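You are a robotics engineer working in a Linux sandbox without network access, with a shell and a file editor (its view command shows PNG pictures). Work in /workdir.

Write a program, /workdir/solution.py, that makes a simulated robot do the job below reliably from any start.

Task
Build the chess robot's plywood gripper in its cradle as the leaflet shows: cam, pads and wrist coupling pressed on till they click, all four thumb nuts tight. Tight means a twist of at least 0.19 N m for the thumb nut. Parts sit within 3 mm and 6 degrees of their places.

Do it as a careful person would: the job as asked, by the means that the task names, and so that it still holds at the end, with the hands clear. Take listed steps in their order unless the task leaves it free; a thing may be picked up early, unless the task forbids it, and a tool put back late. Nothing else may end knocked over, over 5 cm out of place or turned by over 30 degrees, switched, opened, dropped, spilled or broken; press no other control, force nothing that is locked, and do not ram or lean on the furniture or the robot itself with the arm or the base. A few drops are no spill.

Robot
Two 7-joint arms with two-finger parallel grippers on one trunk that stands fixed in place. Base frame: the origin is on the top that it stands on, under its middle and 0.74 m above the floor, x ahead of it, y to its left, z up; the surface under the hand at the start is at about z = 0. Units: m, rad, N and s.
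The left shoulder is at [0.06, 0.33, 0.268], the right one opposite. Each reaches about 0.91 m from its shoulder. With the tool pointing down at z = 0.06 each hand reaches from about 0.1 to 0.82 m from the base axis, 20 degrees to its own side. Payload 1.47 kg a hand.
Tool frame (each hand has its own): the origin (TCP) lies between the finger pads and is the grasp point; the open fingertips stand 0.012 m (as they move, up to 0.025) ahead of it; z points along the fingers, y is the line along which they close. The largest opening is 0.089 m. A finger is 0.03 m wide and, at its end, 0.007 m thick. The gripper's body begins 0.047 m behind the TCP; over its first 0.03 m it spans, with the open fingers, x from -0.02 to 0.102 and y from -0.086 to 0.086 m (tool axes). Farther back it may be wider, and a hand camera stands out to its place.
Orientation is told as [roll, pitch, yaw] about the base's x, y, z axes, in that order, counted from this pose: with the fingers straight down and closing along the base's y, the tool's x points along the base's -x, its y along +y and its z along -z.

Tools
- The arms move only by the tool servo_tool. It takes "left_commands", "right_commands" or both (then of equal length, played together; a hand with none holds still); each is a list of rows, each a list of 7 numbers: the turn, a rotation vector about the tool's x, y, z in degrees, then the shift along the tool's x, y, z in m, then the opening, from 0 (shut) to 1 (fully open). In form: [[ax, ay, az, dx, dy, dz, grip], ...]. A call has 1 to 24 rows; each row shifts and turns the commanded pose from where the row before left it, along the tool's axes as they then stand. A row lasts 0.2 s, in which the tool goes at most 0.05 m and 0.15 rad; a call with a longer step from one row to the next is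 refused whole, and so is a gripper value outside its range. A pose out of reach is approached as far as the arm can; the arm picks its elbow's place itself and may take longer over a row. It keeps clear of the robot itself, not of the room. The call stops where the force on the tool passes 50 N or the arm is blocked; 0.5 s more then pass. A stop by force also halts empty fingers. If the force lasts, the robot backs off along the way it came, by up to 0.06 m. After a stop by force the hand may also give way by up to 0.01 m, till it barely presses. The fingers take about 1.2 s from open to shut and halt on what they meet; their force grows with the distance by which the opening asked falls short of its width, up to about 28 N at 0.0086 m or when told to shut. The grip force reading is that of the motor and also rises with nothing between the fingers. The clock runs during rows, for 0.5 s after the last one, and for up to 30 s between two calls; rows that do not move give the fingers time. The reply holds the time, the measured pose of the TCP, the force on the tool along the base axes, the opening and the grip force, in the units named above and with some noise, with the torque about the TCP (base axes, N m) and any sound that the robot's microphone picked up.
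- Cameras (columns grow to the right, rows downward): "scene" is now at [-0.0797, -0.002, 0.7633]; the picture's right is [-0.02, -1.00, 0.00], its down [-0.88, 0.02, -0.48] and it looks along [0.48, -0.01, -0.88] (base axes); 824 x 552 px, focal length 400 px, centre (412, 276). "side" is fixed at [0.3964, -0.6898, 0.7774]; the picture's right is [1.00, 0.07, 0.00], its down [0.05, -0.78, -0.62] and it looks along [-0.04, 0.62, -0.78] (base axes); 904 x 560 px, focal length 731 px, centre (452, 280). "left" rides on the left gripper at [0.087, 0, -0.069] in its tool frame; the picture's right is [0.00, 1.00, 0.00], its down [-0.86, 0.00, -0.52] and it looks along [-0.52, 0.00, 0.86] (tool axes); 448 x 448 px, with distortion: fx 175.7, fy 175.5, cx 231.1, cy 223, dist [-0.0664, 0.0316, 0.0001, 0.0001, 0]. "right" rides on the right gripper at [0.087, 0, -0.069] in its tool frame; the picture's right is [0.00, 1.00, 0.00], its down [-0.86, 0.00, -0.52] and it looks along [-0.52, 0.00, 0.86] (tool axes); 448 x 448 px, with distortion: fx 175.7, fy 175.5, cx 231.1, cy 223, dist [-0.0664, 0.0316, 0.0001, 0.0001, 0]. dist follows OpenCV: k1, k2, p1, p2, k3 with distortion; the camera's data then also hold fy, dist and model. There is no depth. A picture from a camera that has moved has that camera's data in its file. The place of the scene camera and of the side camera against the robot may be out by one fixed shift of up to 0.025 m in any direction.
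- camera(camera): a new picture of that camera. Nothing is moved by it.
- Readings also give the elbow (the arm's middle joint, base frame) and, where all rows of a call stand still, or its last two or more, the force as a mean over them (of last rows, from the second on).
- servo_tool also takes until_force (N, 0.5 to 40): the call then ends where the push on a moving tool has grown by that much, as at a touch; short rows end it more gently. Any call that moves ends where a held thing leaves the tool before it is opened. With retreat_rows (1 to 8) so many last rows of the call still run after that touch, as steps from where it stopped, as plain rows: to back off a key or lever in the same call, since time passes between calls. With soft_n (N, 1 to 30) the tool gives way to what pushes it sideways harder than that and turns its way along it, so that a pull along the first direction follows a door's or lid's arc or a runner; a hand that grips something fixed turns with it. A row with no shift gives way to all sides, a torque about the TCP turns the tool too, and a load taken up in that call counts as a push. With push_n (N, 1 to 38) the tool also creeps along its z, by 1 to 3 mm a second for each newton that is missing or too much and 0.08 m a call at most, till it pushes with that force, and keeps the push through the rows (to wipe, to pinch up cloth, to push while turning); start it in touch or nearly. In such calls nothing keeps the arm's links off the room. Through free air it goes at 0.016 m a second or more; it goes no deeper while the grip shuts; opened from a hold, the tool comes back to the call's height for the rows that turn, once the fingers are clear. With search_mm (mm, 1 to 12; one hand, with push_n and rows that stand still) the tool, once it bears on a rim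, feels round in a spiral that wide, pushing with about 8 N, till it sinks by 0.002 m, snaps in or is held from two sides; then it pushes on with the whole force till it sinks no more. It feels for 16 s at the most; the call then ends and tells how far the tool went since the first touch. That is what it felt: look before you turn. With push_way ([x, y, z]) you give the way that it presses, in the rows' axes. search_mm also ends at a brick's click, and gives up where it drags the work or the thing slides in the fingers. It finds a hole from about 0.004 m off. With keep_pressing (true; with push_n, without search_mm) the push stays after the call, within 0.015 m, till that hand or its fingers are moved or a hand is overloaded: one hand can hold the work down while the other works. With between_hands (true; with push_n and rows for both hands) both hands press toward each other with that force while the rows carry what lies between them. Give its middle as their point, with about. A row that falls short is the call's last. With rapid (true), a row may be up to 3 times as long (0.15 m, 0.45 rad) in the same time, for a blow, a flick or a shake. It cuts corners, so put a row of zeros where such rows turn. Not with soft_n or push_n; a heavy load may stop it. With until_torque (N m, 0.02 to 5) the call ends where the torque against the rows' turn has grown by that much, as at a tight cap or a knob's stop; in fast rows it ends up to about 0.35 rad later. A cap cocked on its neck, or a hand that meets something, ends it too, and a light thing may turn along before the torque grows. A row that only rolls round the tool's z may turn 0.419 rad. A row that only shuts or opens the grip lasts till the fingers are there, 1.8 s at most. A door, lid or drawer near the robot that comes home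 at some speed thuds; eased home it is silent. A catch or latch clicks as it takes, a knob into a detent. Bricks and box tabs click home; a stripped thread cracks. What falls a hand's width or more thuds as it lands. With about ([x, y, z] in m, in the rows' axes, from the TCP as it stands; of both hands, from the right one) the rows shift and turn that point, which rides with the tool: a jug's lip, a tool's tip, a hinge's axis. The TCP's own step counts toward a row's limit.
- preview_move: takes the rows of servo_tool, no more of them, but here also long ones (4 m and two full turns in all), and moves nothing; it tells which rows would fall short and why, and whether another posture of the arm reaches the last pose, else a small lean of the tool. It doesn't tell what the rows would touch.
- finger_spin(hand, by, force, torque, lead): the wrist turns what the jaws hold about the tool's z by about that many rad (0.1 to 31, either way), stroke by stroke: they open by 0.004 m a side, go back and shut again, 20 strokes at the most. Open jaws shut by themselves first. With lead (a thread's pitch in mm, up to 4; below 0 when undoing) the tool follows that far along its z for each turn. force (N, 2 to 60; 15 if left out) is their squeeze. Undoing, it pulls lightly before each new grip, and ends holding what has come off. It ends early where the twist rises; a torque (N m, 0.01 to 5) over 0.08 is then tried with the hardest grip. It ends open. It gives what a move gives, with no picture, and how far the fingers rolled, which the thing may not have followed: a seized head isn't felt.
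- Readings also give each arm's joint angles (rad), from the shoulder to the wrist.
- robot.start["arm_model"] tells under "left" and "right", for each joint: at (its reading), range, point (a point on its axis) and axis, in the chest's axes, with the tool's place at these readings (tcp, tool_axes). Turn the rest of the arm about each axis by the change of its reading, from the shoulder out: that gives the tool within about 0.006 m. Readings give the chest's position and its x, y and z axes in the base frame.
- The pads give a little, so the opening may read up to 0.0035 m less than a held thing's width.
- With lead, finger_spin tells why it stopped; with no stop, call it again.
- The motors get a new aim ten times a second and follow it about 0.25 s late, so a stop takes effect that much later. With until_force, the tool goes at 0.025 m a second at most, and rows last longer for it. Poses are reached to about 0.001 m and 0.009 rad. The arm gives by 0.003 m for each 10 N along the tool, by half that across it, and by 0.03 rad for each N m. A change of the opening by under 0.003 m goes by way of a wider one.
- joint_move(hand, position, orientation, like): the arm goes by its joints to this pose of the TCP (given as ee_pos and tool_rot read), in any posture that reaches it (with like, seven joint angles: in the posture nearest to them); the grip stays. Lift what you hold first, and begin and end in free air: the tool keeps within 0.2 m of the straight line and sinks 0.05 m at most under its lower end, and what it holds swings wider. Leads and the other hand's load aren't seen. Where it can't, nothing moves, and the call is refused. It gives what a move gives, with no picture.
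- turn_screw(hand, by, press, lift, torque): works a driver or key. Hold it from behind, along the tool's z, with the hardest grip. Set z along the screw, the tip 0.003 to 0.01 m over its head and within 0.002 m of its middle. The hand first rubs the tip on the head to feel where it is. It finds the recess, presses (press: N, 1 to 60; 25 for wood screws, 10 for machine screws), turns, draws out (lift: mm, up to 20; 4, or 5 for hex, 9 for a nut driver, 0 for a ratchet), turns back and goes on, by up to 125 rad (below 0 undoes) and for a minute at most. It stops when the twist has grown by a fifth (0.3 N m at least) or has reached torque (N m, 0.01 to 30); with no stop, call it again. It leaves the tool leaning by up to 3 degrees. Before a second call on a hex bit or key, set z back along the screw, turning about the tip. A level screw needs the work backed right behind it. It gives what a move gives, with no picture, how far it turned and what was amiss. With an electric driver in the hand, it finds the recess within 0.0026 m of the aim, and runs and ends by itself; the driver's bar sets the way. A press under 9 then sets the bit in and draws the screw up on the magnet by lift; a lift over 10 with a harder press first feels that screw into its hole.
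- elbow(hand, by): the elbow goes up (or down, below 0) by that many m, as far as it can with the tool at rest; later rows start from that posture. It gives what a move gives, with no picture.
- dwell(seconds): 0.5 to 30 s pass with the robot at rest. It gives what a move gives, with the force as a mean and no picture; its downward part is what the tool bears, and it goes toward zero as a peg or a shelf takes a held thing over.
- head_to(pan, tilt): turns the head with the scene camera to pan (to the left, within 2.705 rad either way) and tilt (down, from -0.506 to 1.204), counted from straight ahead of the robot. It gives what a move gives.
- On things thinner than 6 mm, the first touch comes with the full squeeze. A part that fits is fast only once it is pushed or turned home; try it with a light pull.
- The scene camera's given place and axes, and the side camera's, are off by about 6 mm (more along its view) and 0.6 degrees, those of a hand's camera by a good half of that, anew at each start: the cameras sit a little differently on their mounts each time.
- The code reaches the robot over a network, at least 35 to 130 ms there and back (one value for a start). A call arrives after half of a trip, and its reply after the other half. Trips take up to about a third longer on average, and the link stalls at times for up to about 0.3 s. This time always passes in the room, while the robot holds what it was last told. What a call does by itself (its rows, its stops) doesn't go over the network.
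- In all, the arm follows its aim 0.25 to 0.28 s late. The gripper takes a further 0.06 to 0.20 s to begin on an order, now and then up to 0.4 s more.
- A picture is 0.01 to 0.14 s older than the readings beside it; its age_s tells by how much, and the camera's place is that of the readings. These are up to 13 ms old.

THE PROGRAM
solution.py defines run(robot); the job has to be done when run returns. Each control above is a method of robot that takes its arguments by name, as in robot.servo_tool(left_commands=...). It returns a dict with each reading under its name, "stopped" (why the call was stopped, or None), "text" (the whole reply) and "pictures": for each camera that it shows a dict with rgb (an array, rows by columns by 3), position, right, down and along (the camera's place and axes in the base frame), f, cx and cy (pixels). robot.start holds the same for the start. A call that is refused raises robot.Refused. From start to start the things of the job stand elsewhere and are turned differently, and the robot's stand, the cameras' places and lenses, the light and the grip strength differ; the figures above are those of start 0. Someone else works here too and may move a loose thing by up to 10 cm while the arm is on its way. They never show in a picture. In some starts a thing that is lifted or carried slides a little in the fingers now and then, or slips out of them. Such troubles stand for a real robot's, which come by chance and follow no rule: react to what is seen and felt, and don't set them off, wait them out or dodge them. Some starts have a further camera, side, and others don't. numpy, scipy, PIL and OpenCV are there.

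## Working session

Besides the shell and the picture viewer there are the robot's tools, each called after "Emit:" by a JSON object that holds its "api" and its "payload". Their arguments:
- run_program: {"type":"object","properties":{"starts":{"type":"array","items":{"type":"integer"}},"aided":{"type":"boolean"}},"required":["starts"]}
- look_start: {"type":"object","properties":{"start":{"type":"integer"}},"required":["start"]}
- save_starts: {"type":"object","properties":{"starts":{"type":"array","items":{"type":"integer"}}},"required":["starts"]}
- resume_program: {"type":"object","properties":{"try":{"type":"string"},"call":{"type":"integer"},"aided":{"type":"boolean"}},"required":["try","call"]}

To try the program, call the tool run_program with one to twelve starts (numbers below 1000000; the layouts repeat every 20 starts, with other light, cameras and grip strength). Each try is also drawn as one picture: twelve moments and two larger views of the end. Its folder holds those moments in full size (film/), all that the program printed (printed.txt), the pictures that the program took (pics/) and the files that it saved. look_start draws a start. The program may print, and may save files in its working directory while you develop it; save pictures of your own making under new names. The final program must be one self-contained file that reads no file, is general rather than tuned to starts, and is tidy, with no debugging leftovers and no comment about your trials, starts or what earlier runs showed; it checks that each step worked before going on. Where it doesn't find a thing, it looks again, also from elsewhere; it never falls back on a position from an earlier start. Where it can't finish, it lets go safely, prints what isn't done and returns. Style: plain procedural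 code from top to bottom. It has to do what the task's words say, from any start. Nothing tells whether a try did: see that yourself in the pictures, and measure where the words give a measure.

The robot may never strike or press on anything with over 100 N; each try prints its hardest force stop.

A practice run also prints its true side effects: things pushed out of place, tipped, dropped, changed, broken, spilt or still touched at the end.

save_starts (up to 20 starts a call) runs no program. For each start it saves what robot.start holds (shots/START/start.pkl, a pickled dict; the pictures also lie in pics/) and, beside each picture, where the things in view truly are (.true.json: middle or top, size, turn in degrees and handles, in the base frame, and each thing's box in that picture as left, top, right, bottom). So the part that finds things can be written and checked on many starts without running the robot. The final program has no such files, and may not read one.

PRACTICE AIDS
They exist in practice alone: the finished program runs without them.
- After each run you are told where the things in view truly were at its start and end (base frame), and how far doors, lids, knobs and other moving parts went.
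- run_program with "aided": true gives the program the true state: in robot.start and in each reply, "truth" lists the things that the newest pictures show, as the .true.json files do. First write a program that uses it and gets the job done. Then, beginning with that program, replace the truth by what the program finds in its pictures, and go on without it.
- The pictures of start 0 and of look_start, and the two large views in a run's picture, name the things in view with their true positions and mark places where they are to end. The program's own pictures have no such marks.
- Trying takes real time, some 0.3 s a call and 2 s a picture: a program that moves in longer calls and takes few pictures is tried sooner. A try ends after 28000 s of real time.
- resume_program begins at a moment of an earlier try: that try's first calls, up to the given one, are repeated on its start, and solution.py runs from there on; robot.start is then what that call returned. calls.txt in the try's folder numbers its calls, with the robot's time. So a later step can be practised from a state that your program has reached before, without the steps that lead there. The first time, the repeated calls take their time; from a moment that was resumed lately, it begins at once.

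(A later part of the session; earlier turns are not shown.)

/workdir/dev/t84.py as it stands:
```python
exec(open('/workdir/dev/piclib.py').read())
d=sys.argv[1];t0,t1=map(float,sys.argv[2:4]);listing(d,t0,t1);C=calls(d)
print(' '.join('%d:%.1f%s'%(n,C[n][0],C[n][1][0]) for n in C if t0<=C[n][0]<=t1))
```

```bash
cd /workdir; ls
```

```text
dev
pics
runs
shots
solution.py
start0
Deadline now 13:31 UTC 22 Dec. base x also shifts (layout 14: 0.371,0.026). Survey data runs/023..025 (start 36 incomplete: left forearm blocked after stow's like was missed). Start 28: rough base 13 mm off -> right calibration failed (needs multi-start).
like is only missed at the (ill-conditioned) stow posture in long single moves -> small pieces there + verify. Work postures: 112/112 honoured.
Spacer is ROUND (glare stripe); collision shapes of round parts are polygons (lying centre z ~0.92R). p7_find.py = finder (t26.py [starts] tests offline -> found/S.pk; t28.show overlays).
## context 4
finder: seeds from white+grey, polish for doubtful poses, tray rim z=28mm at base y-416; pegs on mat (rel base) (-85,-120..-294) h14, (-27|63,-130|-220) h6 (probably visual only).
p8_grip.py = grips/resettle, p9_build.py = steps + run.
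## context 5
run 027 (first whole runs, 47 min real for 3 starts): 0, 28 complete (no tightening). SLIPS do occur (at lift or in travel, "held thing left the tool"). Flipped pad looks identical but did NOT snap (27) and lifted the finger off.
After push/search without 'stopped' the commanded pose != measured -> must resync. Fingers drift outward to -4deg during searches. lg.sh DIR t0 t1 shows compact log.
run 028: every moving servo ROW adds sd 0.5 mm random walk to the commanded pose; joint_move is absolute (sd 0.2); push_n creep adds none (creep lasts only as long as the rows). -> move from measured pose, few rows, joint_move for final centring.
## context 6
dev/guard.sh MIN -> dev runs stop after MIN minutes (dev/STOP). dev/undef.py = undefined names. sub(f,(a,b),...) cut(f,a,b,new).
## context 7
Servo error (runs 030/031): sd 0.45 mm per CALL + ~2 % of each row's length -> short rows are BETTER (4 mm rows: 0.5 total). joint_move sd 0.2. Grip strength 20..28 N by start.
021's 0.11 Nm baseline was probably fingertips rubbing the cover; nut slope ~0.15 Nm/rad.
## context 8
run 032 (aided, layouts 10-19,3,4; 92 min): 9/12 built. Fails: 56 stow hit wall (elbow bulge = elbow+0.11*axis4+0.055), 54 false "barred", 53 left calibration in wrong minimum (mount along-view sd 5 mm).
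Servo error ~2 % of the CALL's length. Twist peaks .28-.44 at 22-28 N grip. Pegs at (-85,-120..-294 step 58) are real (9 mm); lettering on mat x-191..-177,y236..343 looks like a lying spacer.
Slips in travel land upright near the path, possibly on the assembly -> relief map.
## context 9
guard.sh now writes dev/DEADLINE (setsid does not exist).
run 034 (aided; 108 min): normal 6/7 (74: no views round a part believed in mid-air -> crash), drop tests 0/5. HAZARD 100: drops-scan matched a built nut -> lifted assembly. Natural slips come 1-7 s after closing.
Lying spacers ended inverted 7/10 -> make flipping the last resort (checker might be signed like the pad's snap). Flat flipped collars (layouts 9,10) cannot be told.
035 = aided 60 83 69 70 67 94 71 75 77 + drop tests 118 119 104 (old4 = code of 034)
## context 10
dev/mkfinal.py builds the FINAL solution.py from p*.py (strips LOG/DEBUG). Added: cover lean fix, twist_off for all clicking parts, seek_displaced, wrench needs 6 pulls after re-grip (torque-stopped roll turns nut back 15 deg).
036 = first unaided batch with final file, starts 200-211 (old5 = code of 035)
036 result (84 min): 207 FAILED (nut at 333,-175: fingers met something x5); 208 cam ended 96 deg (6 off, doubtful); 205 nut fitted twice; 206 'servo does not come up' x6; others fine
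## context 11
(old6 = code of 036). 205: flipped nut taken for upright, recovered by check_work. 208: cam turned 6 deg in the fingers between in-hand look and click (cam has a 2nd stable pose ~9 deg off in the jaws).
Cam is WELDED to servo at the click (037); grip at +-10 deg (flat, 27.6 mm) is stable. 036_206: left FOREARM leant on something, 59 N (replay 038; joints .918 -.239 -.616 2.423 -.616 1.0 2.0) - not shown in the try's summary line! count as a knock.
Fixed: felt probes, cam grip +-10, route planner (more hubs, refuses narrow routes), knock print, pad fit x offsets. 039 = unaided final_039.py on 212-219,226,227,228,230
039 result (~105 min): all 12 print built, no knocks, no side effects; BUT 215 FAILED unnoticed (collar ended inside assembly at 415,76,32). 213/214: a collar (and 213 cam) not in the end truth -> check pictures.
```

```bash
cd /workdir/dev; cat p9_build.py; wc -l p[0-9]*.py
```

```text
# ---------------------------------------------------------------- the assembly

STEPS = [  # the leaflet's order: kind, what it sits on, seat (mm), height over the seat at which it meets its pin (mm)
    ("plate", None, (0, 0, 0), 0),
    ("servo", "plate", (30, 0, 9), 6),
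    ("cam", "servo", (*SHAFT, 35.5), 8),
    *(("bush", "plate", (*at, 9), 47) for at in PIVOTS),
    ("left finger", "plate", (*PIVOTS[0], 35), 21),
    ("right finger", "plate", (*PIVOTS[1], 35), 21),
    *(("collar", "plate", (*at, 47.5), 8.5) for at in PIVOTS),
    ("pad", "left finger", (*np.add(PIVOTS[0], FINGER_TIP), 47), 11),
    ("pad", "right finger", (*np.add(PIVOTS[1], FINGER_TIP), 47), 11),
    *(("spacer", "plate", (*at, 9), 69.5) for at in STUDS),
    ("cover", "plate", (0, 0, 58), 20),
    *(("nut", "plate", (*at, 70), 8.5) for at in STUDS),
    ("coupling", "cover", (0, 0, 65), 16),
]
SEATED = np.array([0.6 * MM, 0.6 * MM, 0.1 * MM, 1e-5, 1e-5, 0.01])  # how freely a fit may shift and turn a built part
SWINGS = sorted(range(-10, 11, 2), key=abs)  # degrees by which a finger may have swung on its bush
NECK = 12.5 * MM  # the height over its seat at which a finger meets its bush
DABS = np.vstack([np.zeros((2, 2)), polygon(0.7, 6), polygon(1.3, 12), polygon(1.9, 16)]) * MM
THREAD = 6 * MM  # a nut's way from the thread's start to the cover
PITCH = 1 * MM
STROKE, PULL = 5.5, 0.3  # the wrist's whole turn, and a short one
RESISTING, TIGHT = 0.12, 0.21  # a nut's twist on meeting the cover; the twist asked for, with an allowance for noise
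DOUBTS = []  # what could not be made sure of


def survey():
    """Finds the cradle, calibrates both hand cameras on it and finds all parts."""
    place_room(find_mat())
    place_leaflet(ROOM["base"] @ frame([0.11, 0, -MAT_TOP]))
    views = []
    for hand in HANDS:
        close, wide = calibration_views(hand), survey_views(hand)
        place_room(calibrate(close + wide[:6:5], ROOM["base"]))
        learn_colours(hand, wide)
        views += close + wide
    sort_colours(views)
    place_leaflet(find_leaflet(views))
    find_parts(views)


def get_bearings():
    for _ in range(3):
        try:
            survey()
            return
        except Exception as trouble:
            print(f"Looking anew, as {trouble}.")
    raise Trouble("the workplace is not to be made out")


def built_parts():
    return sorted((thing for thing in THINGS if "step" in thing), key=lambda thing: thing["step"])


def built(kind):
    return next(thing for thing in built_parts() if thing["kind"] == kind)


def steps_left():
    return sorted(set(range(len(STEPS))) - {thing["step"] for thing in built_parts() if not thing.get("slack")})


def refit_built(thing, views):
    """Finds a built part within its play; a finger may have swung or slid, and its pad with it."""
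    offsets = [frame()]
    if "finger" in thing["kind"]:
        offsets = [frame(axes=spin(angle)) for angle in np.radians(SWINGS)]
    if thing["kind"] == "pad":
        offsets = [frame([x * MM, FINGER_TIP[0] * angle * MM, 0]) for angle in np.radians(SWINGS) for x in (0, 2, -2)]
    if len(offsets) > 1:
        thing["pose"] = thing["seat"]
    return refit(thing, views, SEATED, offsets)


def seat_as_seen(step, seat, view):
    """The seat as the part that carries it stands now."""
    carrier = built(STEPS[step][1])
    refit_built(carrier, [view])
    return carrier["pose"] @ inverse(carrier["seat"]) @ seat


def look_at_hold():
    """Finds the held part between the fingers, in which it may have slid."""
    check_hold()
    held, view = ARM["held"], take_view(ARM["held"]["hand"])
    thing = held["thing"]
    thing["pose"] = camera_pose(view) @ inverse(held["camera"]) @ held["in tool"]
    play = {"cam": 0.07, "left finger": 0.02, "right finger": 0.02}.get(thing["kind"], 0.005)
    skews = [frame(axes=spin(angle)) for angle in (0, play, -play)]
    firm = refit(thing, [view], [0.6 * MM, 0.6 * MM, 0.1 * MM, 1e-3, 1e-3, play], skews)
    pose, to_tool = thing["pose"], inverse(view["tool"]) @ thing["pose"]
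    slides = [inverse(to_tool) @ frame([x * MM, 0, z * MM], turn([0, pitch, 0])) @ to_tool
              for x, z, pitch in ((0, 0, 0), (4, 0, 0), (-4, 0, 0), (0, 4, 0), (0, 0, 0.15), (0, 0, -0.15))]
    if refit(thing, [view], [2 * MM, 2 * MM, 2 * MM, 0.05, 0.05, 0.05], slides) < firm + 0.15:
        thing["pose"] = pose
    held.update({"in tool": inverse(view["tool"]) @ thing["pose"], "camera": inverse(view["tool"]) @ camera_pose(view)})
    return view


def height_over(seat):
    return held_pose()[2, 3] - seat[2, 3]


def sink(seat, height, step, force=3):
    """Lowers the held part in such steps to a height over its seat; False where it met something."""
    unhindered = move_up(ARM["held"]["hand"], height - height_over(seat), step=step, until_force=force)
    check_hold()
    return unhindered


def dab_on(seat):
    """Feels for the bush with light dabs ever farther out, as a finger tips in the jaws when pressed on the rim."""
    hand, level = ARM["held"]["hand"], NECK + MM
    tool = seat @ inverse(ARM["held"]["in tool"])
    for offset in DABS:
        for height in (level + 1.2 * MM, level - 1.2 * MM):
            move_exactly(hand, shifted(tool, [*offset, height]))
        LOG("dab", round(level / MM, 1), pp(inverse(seat) @ held_pose())[:3], reading(hand, "contact_force"))
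        if height_over(seat) < level - 0.7 * MM:
            if sink(seat, NECK - 3.5 * MM, 0.4 * MM, 2):
                return True
            level = height_over(seat)
    return False


def twist_off(carrier):
    """Draws a part that has not clicked off its pin, turning it to and fro so that its carrier stays down."""
    hand = ARM["held"]["hand"]
    grip, axis = ARM["grip"][hand], ARM["held"]["in tool"][:3, 3].tolist()
    for _ in range(4):
        let_in = tool_pose(hand)
        set_opening(hand, ARM["held"]["width"] + 6 * MM)
        move_exactly(hand, let_in)
        set_opening(hand, 0)
        for _ in range(2):
            send(hand, [[0, 0, 7 * way, 0, 0, -0.4 * MM, grip] for way in [1, 1, -1, -1, -1, -1, 1, 1] * 2], about=axis)
        view = look_at_hold()
        lying = refit_built(carrier, [view])
        LOG("twisted off", lying, truths("pad"), truths("finger"))
        if lying > 0.45:
            return
        move(hand, raised(let_in, -2 * MM), until_force=4)


def set_on(step, seat):
    """Sets the held part on its pin and pushes it home, or a nut down to its thread."""
    held = ARM["held"]
    hand, kind, rim = held["hand"], held["thing"]["kind"], STEPS[step][3] * MM
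    go_to(hand, raised(seat, rim + 7 * MM) @ inverse(held["in tool"]), [seat @ inverse(held["in tool"])])
    built("plate")["moved"] = True
    for width in (3, 3, 5):
        view = look_at_hold()
        goal, to_tool = seat_as_seen(step, seat, view), inverse(held["in tool"])
        if tilt_of(goal @ to_tool @ frame(axes=FINGERS_DOWN)) > 0.1:
            raise Trouble(f"the {kind} has turned in the fingers")
        move_exactly(hand, raised(goal, rim + 2.5 * MM) @ to_tool)
        LOG("centred", pp(inverse(goal) @ held_pose()))
        ARM["clicked"] = False
        if "finger" in kind:
            if sink(goal, NECK + 3 * MM, 2 * MM) and dab_on(goal):
                sink(goal, -2 * MM, 1.5 * MM)
        elif sink(goal, rim - 2.5 * MM, 0.7 * MM):
            sink(goal, -3 * MM, 3.5 * MM, 4)
        LOG("touched", pp(inverse(goal) @ held_pose()))
        if height_over(goal) > 2.5 * MM and not ARM["clicked"] and "finger" not in kind:
            push(hand, 9, search_mm=width)
            LOG("searched", pp(inverse(goal) @ held_pose()))
        if kind in CLICKING and (ARM["clicked"] or height_over(goal) < rim - 3 * MM):
            for force in (10, 15, 20):
                push(hand, force)
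                LOG("pressed", pp(inverse(goal) @ held_pose()))
                if ARM["clicked"]:
                    return
        elif 1.2 * MM < height_over(goal) < min(rim, NECK) - 3.5 * MM:
            push(hand, 6)
            LOG("homed", pp(inverse(goal) @ held_pose()))
        if height_over(goal) < 2.5 * MM:
            if kind not in CLICKING:
                return
            if gap_xy(seat_as_seen(step, seat, look_at_hold()), held_pose()) < 3.5 * MM:
                twist_off(built(STEPS[step][1]))
                held["in tool"] = turned_over(kind, held["in tool"])
                raise Trouble(f"the {kind} does not click this way up")
        lift(rim + 7 * MM - height_over(goal))
    raise Trouble(f"the {kind} does not go on")


def look_back(hand, thing):
    """Lifts the hand off a part that has been fitted; unless the part shows on its seat, the work is to be checked."""
    thing["pose"] = thing["seat"]
    draw_back(hand)
    built("plate")["moved"] = refit_built(thing, [take_view(hand)]) < 0.35
    LOG("truth", truths(thing["kind"]), truths("finger") + truths("pad") if thing["step"] > 5 else "")


def roll(hand, angle, pitch=0.0, **options):
    """Turns the tool about its own axis, following a thread of this pitch; tells how far it turned."""
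    count, start = int(abs(angle) / 0.4) + 1, reading(hand, "joint angles")[6]
    row = [0, 0, np.degrees(angle / count), 0, 0, pitch * angle / count / (2 * np.pi), ARM["grip"][hand]]
    send(hand, [row] * count, **options)
    return abs(reading(hand, "joint angles")[6] - start)


def wrench(hand, twists):
    """One stroke with the hardest grip: fast till the nut resists, then in short pulls, noting the twist of each.

    True once several pulls have shown it tight.  A new grip can turn it back a little, so six must follow that.
    """
    set_opening(hand, 0)
    LOG("gripped", reading(hand, "opening"), reading(hand, "grip_force"), reading(hand, "contact_force"), nut_yaw(hand))
    left = STROKE
    if max(twists, default=0) < TIGHT:
        left -= roll(hand, STROKE, PITCH, until_torque=RESISTING)
    LOG("ran", round(STROKE - left, 2), reading(hand, "moment")[2], nut_yaw(hand))
    for pulls in range(1, int(left / PULL) + 1):
        roll(hand, PULL)
        twist = reading(hand, "moment")[2]
        LOG("pull", twist, nut_yaw(hand), reading(hand, "opening"), reading(hand, "contact_force"))
        if twists or twist > RESISTING:
            twists.append(twist)
        if pulls >= 6 and len(twists) >= 8 and sorted(twists)[-4] > TIGHT:
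            return True
    return False


def tighten(nut):
    """Runs a nut down its thread with a light grip, then turns it on till it is tight."""
    width, twists, tight = FITTING["nut"][2] * MM, [], False
    over_stud = nut["pose"][:3, 3] * [1, 1, 0] + UP * (nut["seat"][2, 3] - 0.5 * MM + tip_reach(width))
    hand, tool = nut["slack"], frame(over_stud, tool_pose(nut["slack"])[:3, :3])
    if gap(tool_pose(hand), tool) > 0.07:
        hand, tool = first_way([frame(over_stud, tool_axes(yaw)) for yaw in (0, 1.5, -1.5)])
        go_to(hand, over(tool), [tool])
    set_opening(hand, width + 9 * MM)
    reach_down(hand, tool)
    way = -np.sign(forward(hand, reading(hand, "joint angles"))[2][6, 2])
    for _ in range(16):
        roll(hand, -STROKE / 2 - way * reading(hand, "joint angles")[6])
        move_exactly(hand, frame(over_stud, tool_axes(heading(tool_pose(hand)[:3, 1]) - np.pi / 2)))
        lower = raised(nut["pose"], -STROKE / (2 * np.pi) * PITCH)
        if lower[2, 3] > nut["seat"][2, 3] - THREAD:
            set_opening(hand, width - 3.5 * MM)
            roll(hand, STROKE, PITCH)
            nut["pose"] = lower
        else:
            tight = wrench(hand, twists)
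        set_opening(hand, width + 9 * MM)
        if tight or len(twists) > 54:
            print(f"The nut took four pulls of {sorted(twists)[-4]:.2f} N m or more.")
            if not tight:
                DOUBTS.append("a nut may not be tight, as the fingers slip on it")
            nut.update(slack=None, seat=raised(nut["seat"], -THREAD))
            look_back(hand, nut)
            return
    raise Trouble("a nut does not get tight")


def fit_part(thing, step):
    """Carries an upright part to its seat and fits it; False where the hand cannot do that from where it lies."""
    kind = thing["kind"]
    seat = ROOM["base"] @ frame(np.multiply(STEPS[step][2], MM))
    plan = plan_fitting(thing, seat)
    if plan is None:
        return False
    hand, grip, spare, turned = plan
    LOG("fit", kind, hand, "part", pp(thing["pose"]), "tool", pp(thing["pose"] @ grip), "seat tool", pp(turned @ grip), spare)
    pick(hand, thing, grip, FITTING[kind][2] * MM, spare)
    lift()
    set_on(step, turned)
    let_go({"nut": 9, "left finger": 4, "right finger": 4}.get(kind, 7) * MM)
    ROOM.update(felt=[], moves=0)
    thing.update(step=step, seat=seat if kind in ROUND else turned, sure=1.0, moved=False, slack=kind == "nut" and hand)
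    look_back(hand, thing)
    print(f"The {kind} is on{', with a click' if kind in CLICKING else ''}.")
    if kind in ("pad", "coupling") and not any(STEPS[later][0] == kind for later in steps_left()):
        built("plate")["jostled"] = True
    return True


def seek_displaced(thing, views):
    """Seeks a built part that does not show on its seat; where it is found elsewhere, it is to be fitted again."""
    known = [other for other in THINGS if other["kind"] == thing["kind"]]
    THINGS[:] = [other for other in THINGS if other is not thing]
    find_parts(views, middle_of(built("plate")))
    if missing(thing["kind"], 0.5) > 0:
        search_table(0.0)
    finds = [other for other in THINGS if other["kind"] == thing["kind"] and not any(other is old for old in known)]
    on_seat = [find for find in finds if gap(find["pose"], thing["seat"]) < 3.5 * MM]
    if on_seat or all(find["sure"] < 0.5 for find in finds):
        THINGS[:] = [other for other in THINGS if not any(other is find for find in on_seat or finds)] + [thing]
        thing["pose"] = thing["seat"]


def check_work():
    """Looks the assembly over, for parts that have left their seats or have fallen on it."""
    plate, doubtful = built("plate"), []
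    views = views_round(middle_of(plate), 0.21)
    for thing in built_parts():
        score, blockers = refit_built(thing, views), blockers_near(middle_of(thing), thing)
        in_view = sum(len(visible_edges(SHAPES[thing["kind"]], thing["pose"], view, blockers)) for view in views)
        LOG("checked", thing["kind"], round(score, 2), in_view)
        if score < 0.4 and in_view > 100 and thing is not plate:
            doubtful.append(thing)
        thing["moved"] = False
    for thing in doubtful:
        seek_displaced(thing, views)
    find_parts(views, middle_of(plate))


def draw_straight(pad, place):
    """Takes hold of a pad where it stands and draws it to its place."""
    _, tip, width, _ = FITTING["pad"]
    grips = [frame([0, 0, tip * MM + tip_reach(width * MM)], tool_axes(yaw)) for yaw in (0, 0.7, -0.7, 1.5)]
    hand, tool = first_way(sorted((pad["pose"] @ grip for grip in grips),
                                  key=lambda tool: -min(clearance(tool, (width + 10) * MM, pad), 2 * MM)))
    go_to(hand, raised(tool, 0.02), [tool], (width + 10) * MM)
    reach_down(hand, tool)
    set_opening(hand, (width - 3.5) * MM)
    move_exactly(hand, shifted(tool, (place - pad["pose"])[:3, 3] * [1, 1, 0]))
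    set_opening(hand, (width + 8) * MM)
    pad["pose"] = place
    draw_back(hand)


def straighten_fingers():
    """Looks whether the fingers have swung aside on their bushes, and draws them back by their pads."""
    plate = built("plate")
    pads = [thing for thing in built_parts() if thing["kind"] == "pad"]
    for limit in np.array([1.6, 1.6, 2.2, 2.2, 2.5, 2.5]) * MM:
        views = views_from(hands_in_turn()[0], [viewpoint(apply(plate["pose"], [-0.09, 0, 0.05]), 0.17, 0, 0, 170)])
        for thing in (plate, *pads):
            refit_built(thing, views)
        on_plate = [plate["pose"] @ inverse(plate["seat"]) @ pad["seat"] for pad in pads]
        places = [(pad, shifted(place, (pad["seat"] - place)[:3, 3] / 3)) for pad, place in zip(pads, on_plate)]
        crooked = [(pad, place) for pad, place in places if abs((inverse(place) @ pad["pose"])[1, 3]) > limit]
        LOG("pads", [pp(inverse(place) @ pad["pose"])[:2] for pad, place in places], truths("pad"))
        if not crooked:
            return
        for pad, place in crooked:
            draw_straight(pad, place)
    if not steps_left():
        DOUBTS.append("its fingers may not be straight")


def press_again():
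    """Presses with shut fingers on each clicking part that lies open, since one of them has popped."""
    hand, ARM["popped"] = hands_in_turn()[0], False
    for thing in built_parts():
        tool = frame(apply(thing["pose"], 2 * SHAPES[thing["kind"]]["middle"]) + UP * tip_reach(0), tool_axes(0))
        if thing["kind"] in CLICKING and is_clear(hand_at(0), raised(tool, 0.01), 2 * MM, thing):
            go_to(hand, raised(tool, 0.01), [tool], 0)
            move(hand, raised(tool, -3 * MM), MM, until_force=3)
            push(hand, 15)
            draw_back(hand)


def in_the_way():
    """Loose parts so near the cradle that the growing assembly would shut them in."""
    return [thing for thing in THINGS if "step" not in thing and thing["kind"] != "cover" and not thing.get("stays")
            and gap_between(WORK_ZONE, ROOM["base"], SHAPES[thing["kind"]], thing["pose"]) < 0]


def take_up(thing, step=None):
    """Looks closer at a doubtful part, or fits it, or else stands it up on a bare patch; False where nothing serves."""
    if not thing["close"] and (thing["sure"] < 0.5 or not is_upright(thing)):
        thing["moved"] = True
        return True
    return step is not None and is_upright(thing) and fit_part(thing, step) or resettle(thing)


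def work_on(step, mishaps):
    """Does the next thing that a step of the leaflet needs."""
    free_hands()
    kind, plate = STEPS[step][0], built("plate")
    moved = [thing for thing in THINGS if thing.get("moved") and "step" not in thing]
    loose = [thing for thing in THINGS if thing["kind"] == kind and "step" not in thing]
    slack = [thing for thing in THINGS if thing.get("slack")]
    if moved:
        look_round(moved[0])
    elif plate.get("moved"):
        check_work()
    elif plate.get("jostled"):
        plate["jostled"] = mishaps < 3
        straighten_fingers()
        plate.update(jostled=False, moved=not steps_left())
    elif ARM["popped"]:
        press_again()
        plate["jostled"] = True
    elif slack:
        tighten(slack[0])
    elif not loose:
        check_work()
        if missing(kind) > 0:
            search_table(0.02 * (-1) ** mishaps)
        if missing(kind) > 0:
            raise Trouble(f"no {kind} is to be found")
    elif in_the_way():
        thing = min(in_the_way(), key=lambda thing: SHAPES[thing["kind"]]["radius"])
        thing["stays"] = not take_up(thing, step if thing["kind"] == kind else None)
    else:
        thing = max(loose, key=lambda thing: thing["sure"] + is_upright(thing))
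        if not take_up(thing, step) and not nudge(thing):
            ROOM["felt"].clear()
            others = [other for other in THINGS if other is not thing and "step" not in other]
            for other in sorted(others, key=lambda other: gap(other["pose"], thing["pose"]))[:1]:
                if gap(other["pose"], thing["pose"]) < 0.12:
                    take_up(other)
            raise Trouble(f"no grip on the {kind} has room")


def assemble():
    """Works through the leaflet, trying anew after each mishap."""
    rounds, mishaps = np.zeros((2, len(STEPS)), int)
    while steps_left() or built("plate").get("jostled") or built("plate").get("moved") or ARM["popped"]:
        step = min(steps_left(), default=0)
        rounds[step] += 1
        if rounds[step] > 40 or mishaps[step] > 11:
            raise Trouble(f"the {STEPS[step][0]} could not be fitted" if step else "the pads are not straight")
        try:
            work_on(step, mishaps[step])
        except Exception as trouble:
            mishaps[step] += 1
            print(f"Trying again, as {trouble}.")


def withdraw():
    """Lets go of anything still held and lifts the hands clear."""
    try:
        free_hands()
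        for hand in ARM["at work"]:
            rise(hand)
    except Exception as trouble:
        print(f"The hands are not clear, as {trouble}.")


def run(robot):
    ARM["robot"] = robot
    note(robot.start)
    for hand in HANDS:
        ARM["grip"][hand] = min(1.0, float(reading(hand, "opening")) / (WIDEST - MM))
    try:
        get_bearings()
        assemble()
        print("The gripper is built" + "".join(f", but {doubt}" for doubt in DOUBTS) + ".")
    except Exception as trouble:
        print(f"Stopped, as {trouble}.  Not done: {', '.join(STEPS[step][0] for step in steps_left())}.")
    withdraw()
   100 p0_head.py
   112 p1_shape.py
   135 p2_fit.py
    87 p3_kit.py
   163 p4_arm.py
   182 p5_room.py
   255 p6_travel.py
   346 p7_find.py
   340 p8_grip.py
   450 p9_build.py
  2170 total
```

```bash
cd /workdir/dev; cat ../runs/039_start215/printed.txt; python t84.py 039_start215 590 1000 | head -150
```

```text
The servo is on.
The cam is on, with a click.
The bush is on.
The bush is on.
Trying again, as the left finger has turned in the fingers.
The left finger is on.
The right finger is on.
The collar is on.
The collar is on.
The pad is on, with a click.
The pad is on, with a click.
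The spacer is on.
The spacer is on.
The spacer is on.
The spacer is on.
The cover is on.
The nut is on.
The nut took four pulls of 0.22 N m or more.
The nut is on.
The nut took four pulls of 0.22 N m or more.
The nut is on.
The nut took four pulls of 0.22 N m or more.
The nut is on.
The nut took four pulls of 0.22 N m or more.
The coupling is on, with a click.
The gripper is built.
445 call 400 591.3 left [399.7 101.5 104.3] yaw 45 lean 0
451 call 406 597.9 left [398.7 100.  137.3] yaw 45 lean 0
457 call 412 609.3 left [291.5 442.7  88.9] yaw 0 lean 0
467 call 421 625.5 left [398.2  53.6 104.9] yaw 15 lean 0
473 call 427 632.6 left [397.   52.1 136.3] yaw 15 lean 0
486 call 439 655.5 right [194.6 329.8  76.3] yaw 150 lean 16
504 call 456 684.1 right [ 280.1 -126.1  125.9] yaw 0 lean 12
508 call 460 692.8 right [ 288.2 -137.   126.6] yaw 75 lean 12
512 call 464 697.3 right [228.  -82.4 142.3] yaw 145 lean 0
516 call 468 702.6 right [ 300.6 -119.5  126.2] yaw -145 lean 12
520 call 472 707.2 right [ 286.7 -115.   125.5] yaw -70 lean 12
526 call 477 715.9 right [ 291.6 -123.4   88.4] yaw 0 lean 0
534 call 485 727.7 right [302.1 100.7 107.7] yaw -15 lean 0
542 call 493 746.1 right [303.6  96.7 130.4] yaw -15 lean 1
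548 call 498 756.6 right [201.2  35.1  71.9] yaw 0 lean 0
564 call 514 787.0 right [ 278.7 -125.3  125.9] yaw 0 lean 12
569 call 518 795.8 right [ 287.3 -134.3  126.2] yaw 75 lean 12
573 call 522 800.3 right [226.9 -80.6 141.9] yaw 145 lean 0
577 call 526 805.5 right [ 298.9 -118.1  126. ] yaw -145 lean 12
581 call 530 810.3 right [ 286.9 -113.6  126.6] yaw -70 lean 12
586 call 535 820.2 right [ 289.3 -123.9   88.2] yaw 0 lean 0
594 call 543 831.1 right [301.2  52.2 107.3] yaw -30 lean 0
603 call 551 852.2 right [289.7  56.2  73.6] yaw -33 lean 1
605 call 553 853.9 right [289.5  55.   97.1] yaw -33 lean 0
613 call 561 868.6 right [295.7  57.8  85. ] yaw -35 lean 1
615 call 563 870.3 right [295.3  57.   97.7] yaw -34 lean 1
626 call 573 894.4 right [297.8  43.5 123.8] yaw -27 lean 0
631 call 578 900.9 right [373.8  76.4 160.3] yaw 0 lean 0
656 call 603 933.7 right [375.3  77.1 159.4] yaw 0 lean 0
662 call 608 942.7 right [207.3 -82.3 111.4] yaw 0 lean 0
671 call 617 955.4 right [463.7 121.5 163.4] yaw -135 lean 0
678 call 624 985.3 right [465.4 121.9 130. ] yaw -136 lean 2
684 call 629 994.0 right [ 509.6 -281.7  125.4] yaw -15 lean 0
399:590.9s 400:591.3c 401:592.3j 402:594.2s 403:595.6s 404:596.6s 405:597.6s 406:597.9c 407:599.5s 408:600.6s 409:603.9j 410:607.2j 411:608.9s 412:609.3c 413:611.7s 414:613.1s 415:614.5s 416:615.3s 417:616.5s 418:620.1j 419:623.6j 420:625.1s 421:625.5c 422:626.5j 423:628.7s 424:630.1s 425:631.1s 426:632.2s 427:632.6c 428:639.1s 429:640.9j 430:642.5j 431:644.2j 432:645.2s 433:646.5j 434:648.5j 435:649.6j 436:650.9j 437:652.2j 438:655.2s 439:655.5c 440:658.0s 441:659.3s 442:660.8s 443:662.3s 444:663.8s 445:666.7j 446:668.7j 447:670.7s 448:673.3s 449:674.5s 450:675.5s 451:676.5s 452:678.2s 453:679.8s 454:682.4j 455:683.8s 456:684.1c 457:685.2s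 458:691.1j 459:692.5s 460:692.8c 461:693.9s 462:695.5j 463:696.9s 464:697.3c 465:698.3s 466:700.8j 467:702.1s 468:702.6c 469:703.6s 470:705.5j 471:706.9s 472:707.2c 473:709.7s 474:711.3s 475:713.7j 476:715.5s 477:715.9c 478:718.3s 479:719.6s 480:720.8s 481:721.6s 482:722.8s 483:725.0j 484:727.4s 485:727.7c 486:729.2j 487:731.4s 488:732.4s 489:742.0s 490:743.1s 491:744.7s 492:745.7s 493:746.1c 494:752.1s 495:753.1s 496:754.3j 497:756.3s 498:756.6c 499:759.1s 500:760.6s 501:761.9s 502:762.7s 503:763.9s 504:769.0j 505:771.0s 506:773.5s 507:774.7s 508:775.7s 509:776.7s 510:778.5s 511:780.0s 512:785.3j 513:786.7s 514:787.0c 515:788.1s 516:794.0j 517:795.4s 518:795.8c 519:796.8s 520:798.5j 521:800.0s 522:800.3c 523:801.4s 524:803.8j 525:805.2s 526:805.5c 527:806.6s 528:808.5j 529:809.9s 530:810.3c 531:814.1s 532:815.6s 533:818.1j 534:819.8s 535:820.2c 536:822.6s 537:824.0s 538:825.4s 539:826.1s 540:827.3s 541:829.2j 542:830.8s 543:831.1c 544:832.6j 545:834.4s 546:835.5s 547:848.3s 548:849.5s 549:850.7s 550:851.9s 551:852.2c 552:853.6s 553:853.9c 554:855.2j 555:857.2s 556:858.1s 557:864.8s 558:865.9s 559:867.1s 560:868.3s 561:868.6c 562:870.0s 563:870.3c 564:871.9j 565:874.0s 566:875.2s 567:888.0s 568:889.2s 569:890.3s 570:891.5s 571:893.1s 572:894.1s 573:894.4c 574:896.2s 575:898.0s 576:899.4j 577:900.5s 578:900.9c 579:904.3s 580:906.7s 581:908.4j 582:910.0s 583:912.1s 584:913.1s 585:914.3s 586:915.1j 587:916.1s 588:917.1s 589:918.1s 590:919.4s 591:920.5j 592:922.1s 593:923.5s 594:924.4s 595:925.4s 596:926.2j 597:927.2s 598:928.2s 599:929.2s 600:931.1s 601:932.2j 602:933.4s 603:933.7c 604:937.4s 605:939.0s 606:940.8j 607:942.4s 608:942.7c 609:945.2s 610:946.5s 611:947.9s 612:948.7s 613:949.7s 614:951.8j 615:953.8j 616:955.0s 617:955.4c 618:956.6j 619:958.8s 620:962.4s 621:982.7s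 622:983.9s 623:985.0s 624:985.3c 625:987.3s 626:988.3s 627:992.3j 628:993.7s 629:994.0c 630:996.5s 631:997.8s 632:999.2s 633:1000.0s
```

```bash
cd /workdir/dev; cat t87.py; cat t94.py; cat piclib.py; ls ../runs/039_start215 | head; ls ../runs/039_start215/pics | wc -l
```

```text
exec(open('/workdir/dev/piclib.py').read())
d=sys.argv[1];ims=[]
for a in sys.argv[2:]:
    n,x,y,z=map(float,a.split(','));v=PV(d,int(n));ims.append(overlay(v,[],centre=np.array([x,y,z])*MM,half=45,scale=3.5))
sheet(ims,4)
exec(open('/workdir/dev/piclib.py').read())
def LOG(*a): pass
d=sys.argv[1];calib(d);b=ROOM['base'];ims=[]
for i,(kind,_,seat,_) in enumerate(STEPS[1:],1):
    p=b@frame(np.multiply(seat,MM)) 
    if kind=='nut': p=raised(p,-THREAD)
    THINGS.append(dict(kind=kind,pose=p,seat=p,step=i,sure=1))
plate=built('plate');pads=[t for t in THINGS if t['kind']=='pad']
for n in map(int,sys.argv[2:]):
    v=PV(d,n);sc=[refit_built(t,[v]) for t in (plate,*pads)]
    on_plate = [plate["pose"] @ inverse(plate["seat"]) @ pad["seat"] for pad in pads]
    places = [(pad, shifted(place, (pad["seat"] - place)[:3, 3] / 3)) for pad, place in zip(pads, on_plate)]
    print(n,np.round(sc,2),'plate',pp(inverse(b)@plate['pose']),[pp(inverse(place)@pad['pose'])[:2] for pad,place in places],[pp(pad['pose'])[:2] for pad in pads])


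exec(open('/workdir/dev/devlib.py').read())
import json
CAM_AXES=np.array([[0,1,0],[-0.856,0,-0.517],[-0.517,0,0.856]]).T
def calls(d): return {int(l.split()[0]):(float(l.split()[1]),l.split()[3]) for l in open(f'/workdir/runs/{d}/calls.txt')}
def pics(d): return sorted((int(os.path.basename(f).split('_')[0]),os.path.basename(f)[:-5].split('_')[1]) for f in glob.glob(f'/workdir/runs/{d}/pics/*.json') if 'true' not in f and not os.path.basename(f).startswith('000'))
def PV(d,n,opening=0.089):
    f=[f for f in glob.glob(f'/workdir/runs/{d}/pics/{n:03d}_*.json')][0];p=json.load(open(f));h=f[:-5].rpartition('_')[2]
    p['rgb']=cv2.imread(f[:-4]+'png')[:,:,::-1].copy()
    v=make_view(h,p,None,opening);u,_,w=np.linalg.svd(CAM_AXES);v['tool']=v['told']@inverse(frame(CAMERA,u@w));v['raw']=p['rgb'];v['n']=n
    return v
def listing(d,t0=0,t1=1e9):
    C=calls(d)
    K=[k for k in C if C[k][1]=='camera'];assert len(K)==len(pics(d)),(len(K),len(pics(d)))
    for (n,h),k in zip(pics(d),K):
        if t0<=C[k][0]<=t1:
            v=PV(d,n);T=v['tool'];print(n,'call',k,C[k][0],h,(T[:3,3]*1000).round(1),'yaw',round(np.degrees(wrap(heading(T[:3,1])-np.pi/2))),'lean',round(np.degrees(np.arccos(-T[2,2]))))
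def calib(d):
    P=pics(d);V=[PV(d,n) for n,h in P[:45]]
    rough=find_base([v for v in V[:2]]);rest=V[2:]
    for h in HANDS:
        W=[v for v in rest if v['hand']==h];close=W[:4];wide=W[4:17]
        b=calibrate(close+wide[:6:5],rough);place_room(b);learn_colours(h,wide);rough=b
    place_leaflet(ROOM['base']@frame([0.11,0,-MAT_TOP]));print('base',pp(b),{h:(MOUNT[h]*1000).round(1) for h in HANDS})
    return V
calls.txt
film
film.png
pics
printed.txt
solution.py
294
```

```bash
cd /workdir/dev; python t87.py 039_start215 473,380,60,66 534,380,60,66 542,380,60,66 594,380,60,66 603,380,60,66 605,380,60,66 613,380,60,66 615,380,60,66 626,380,60,66 631,380,60,66 656,380,60,66 671,400,60,66
```

```text
(no output)
```

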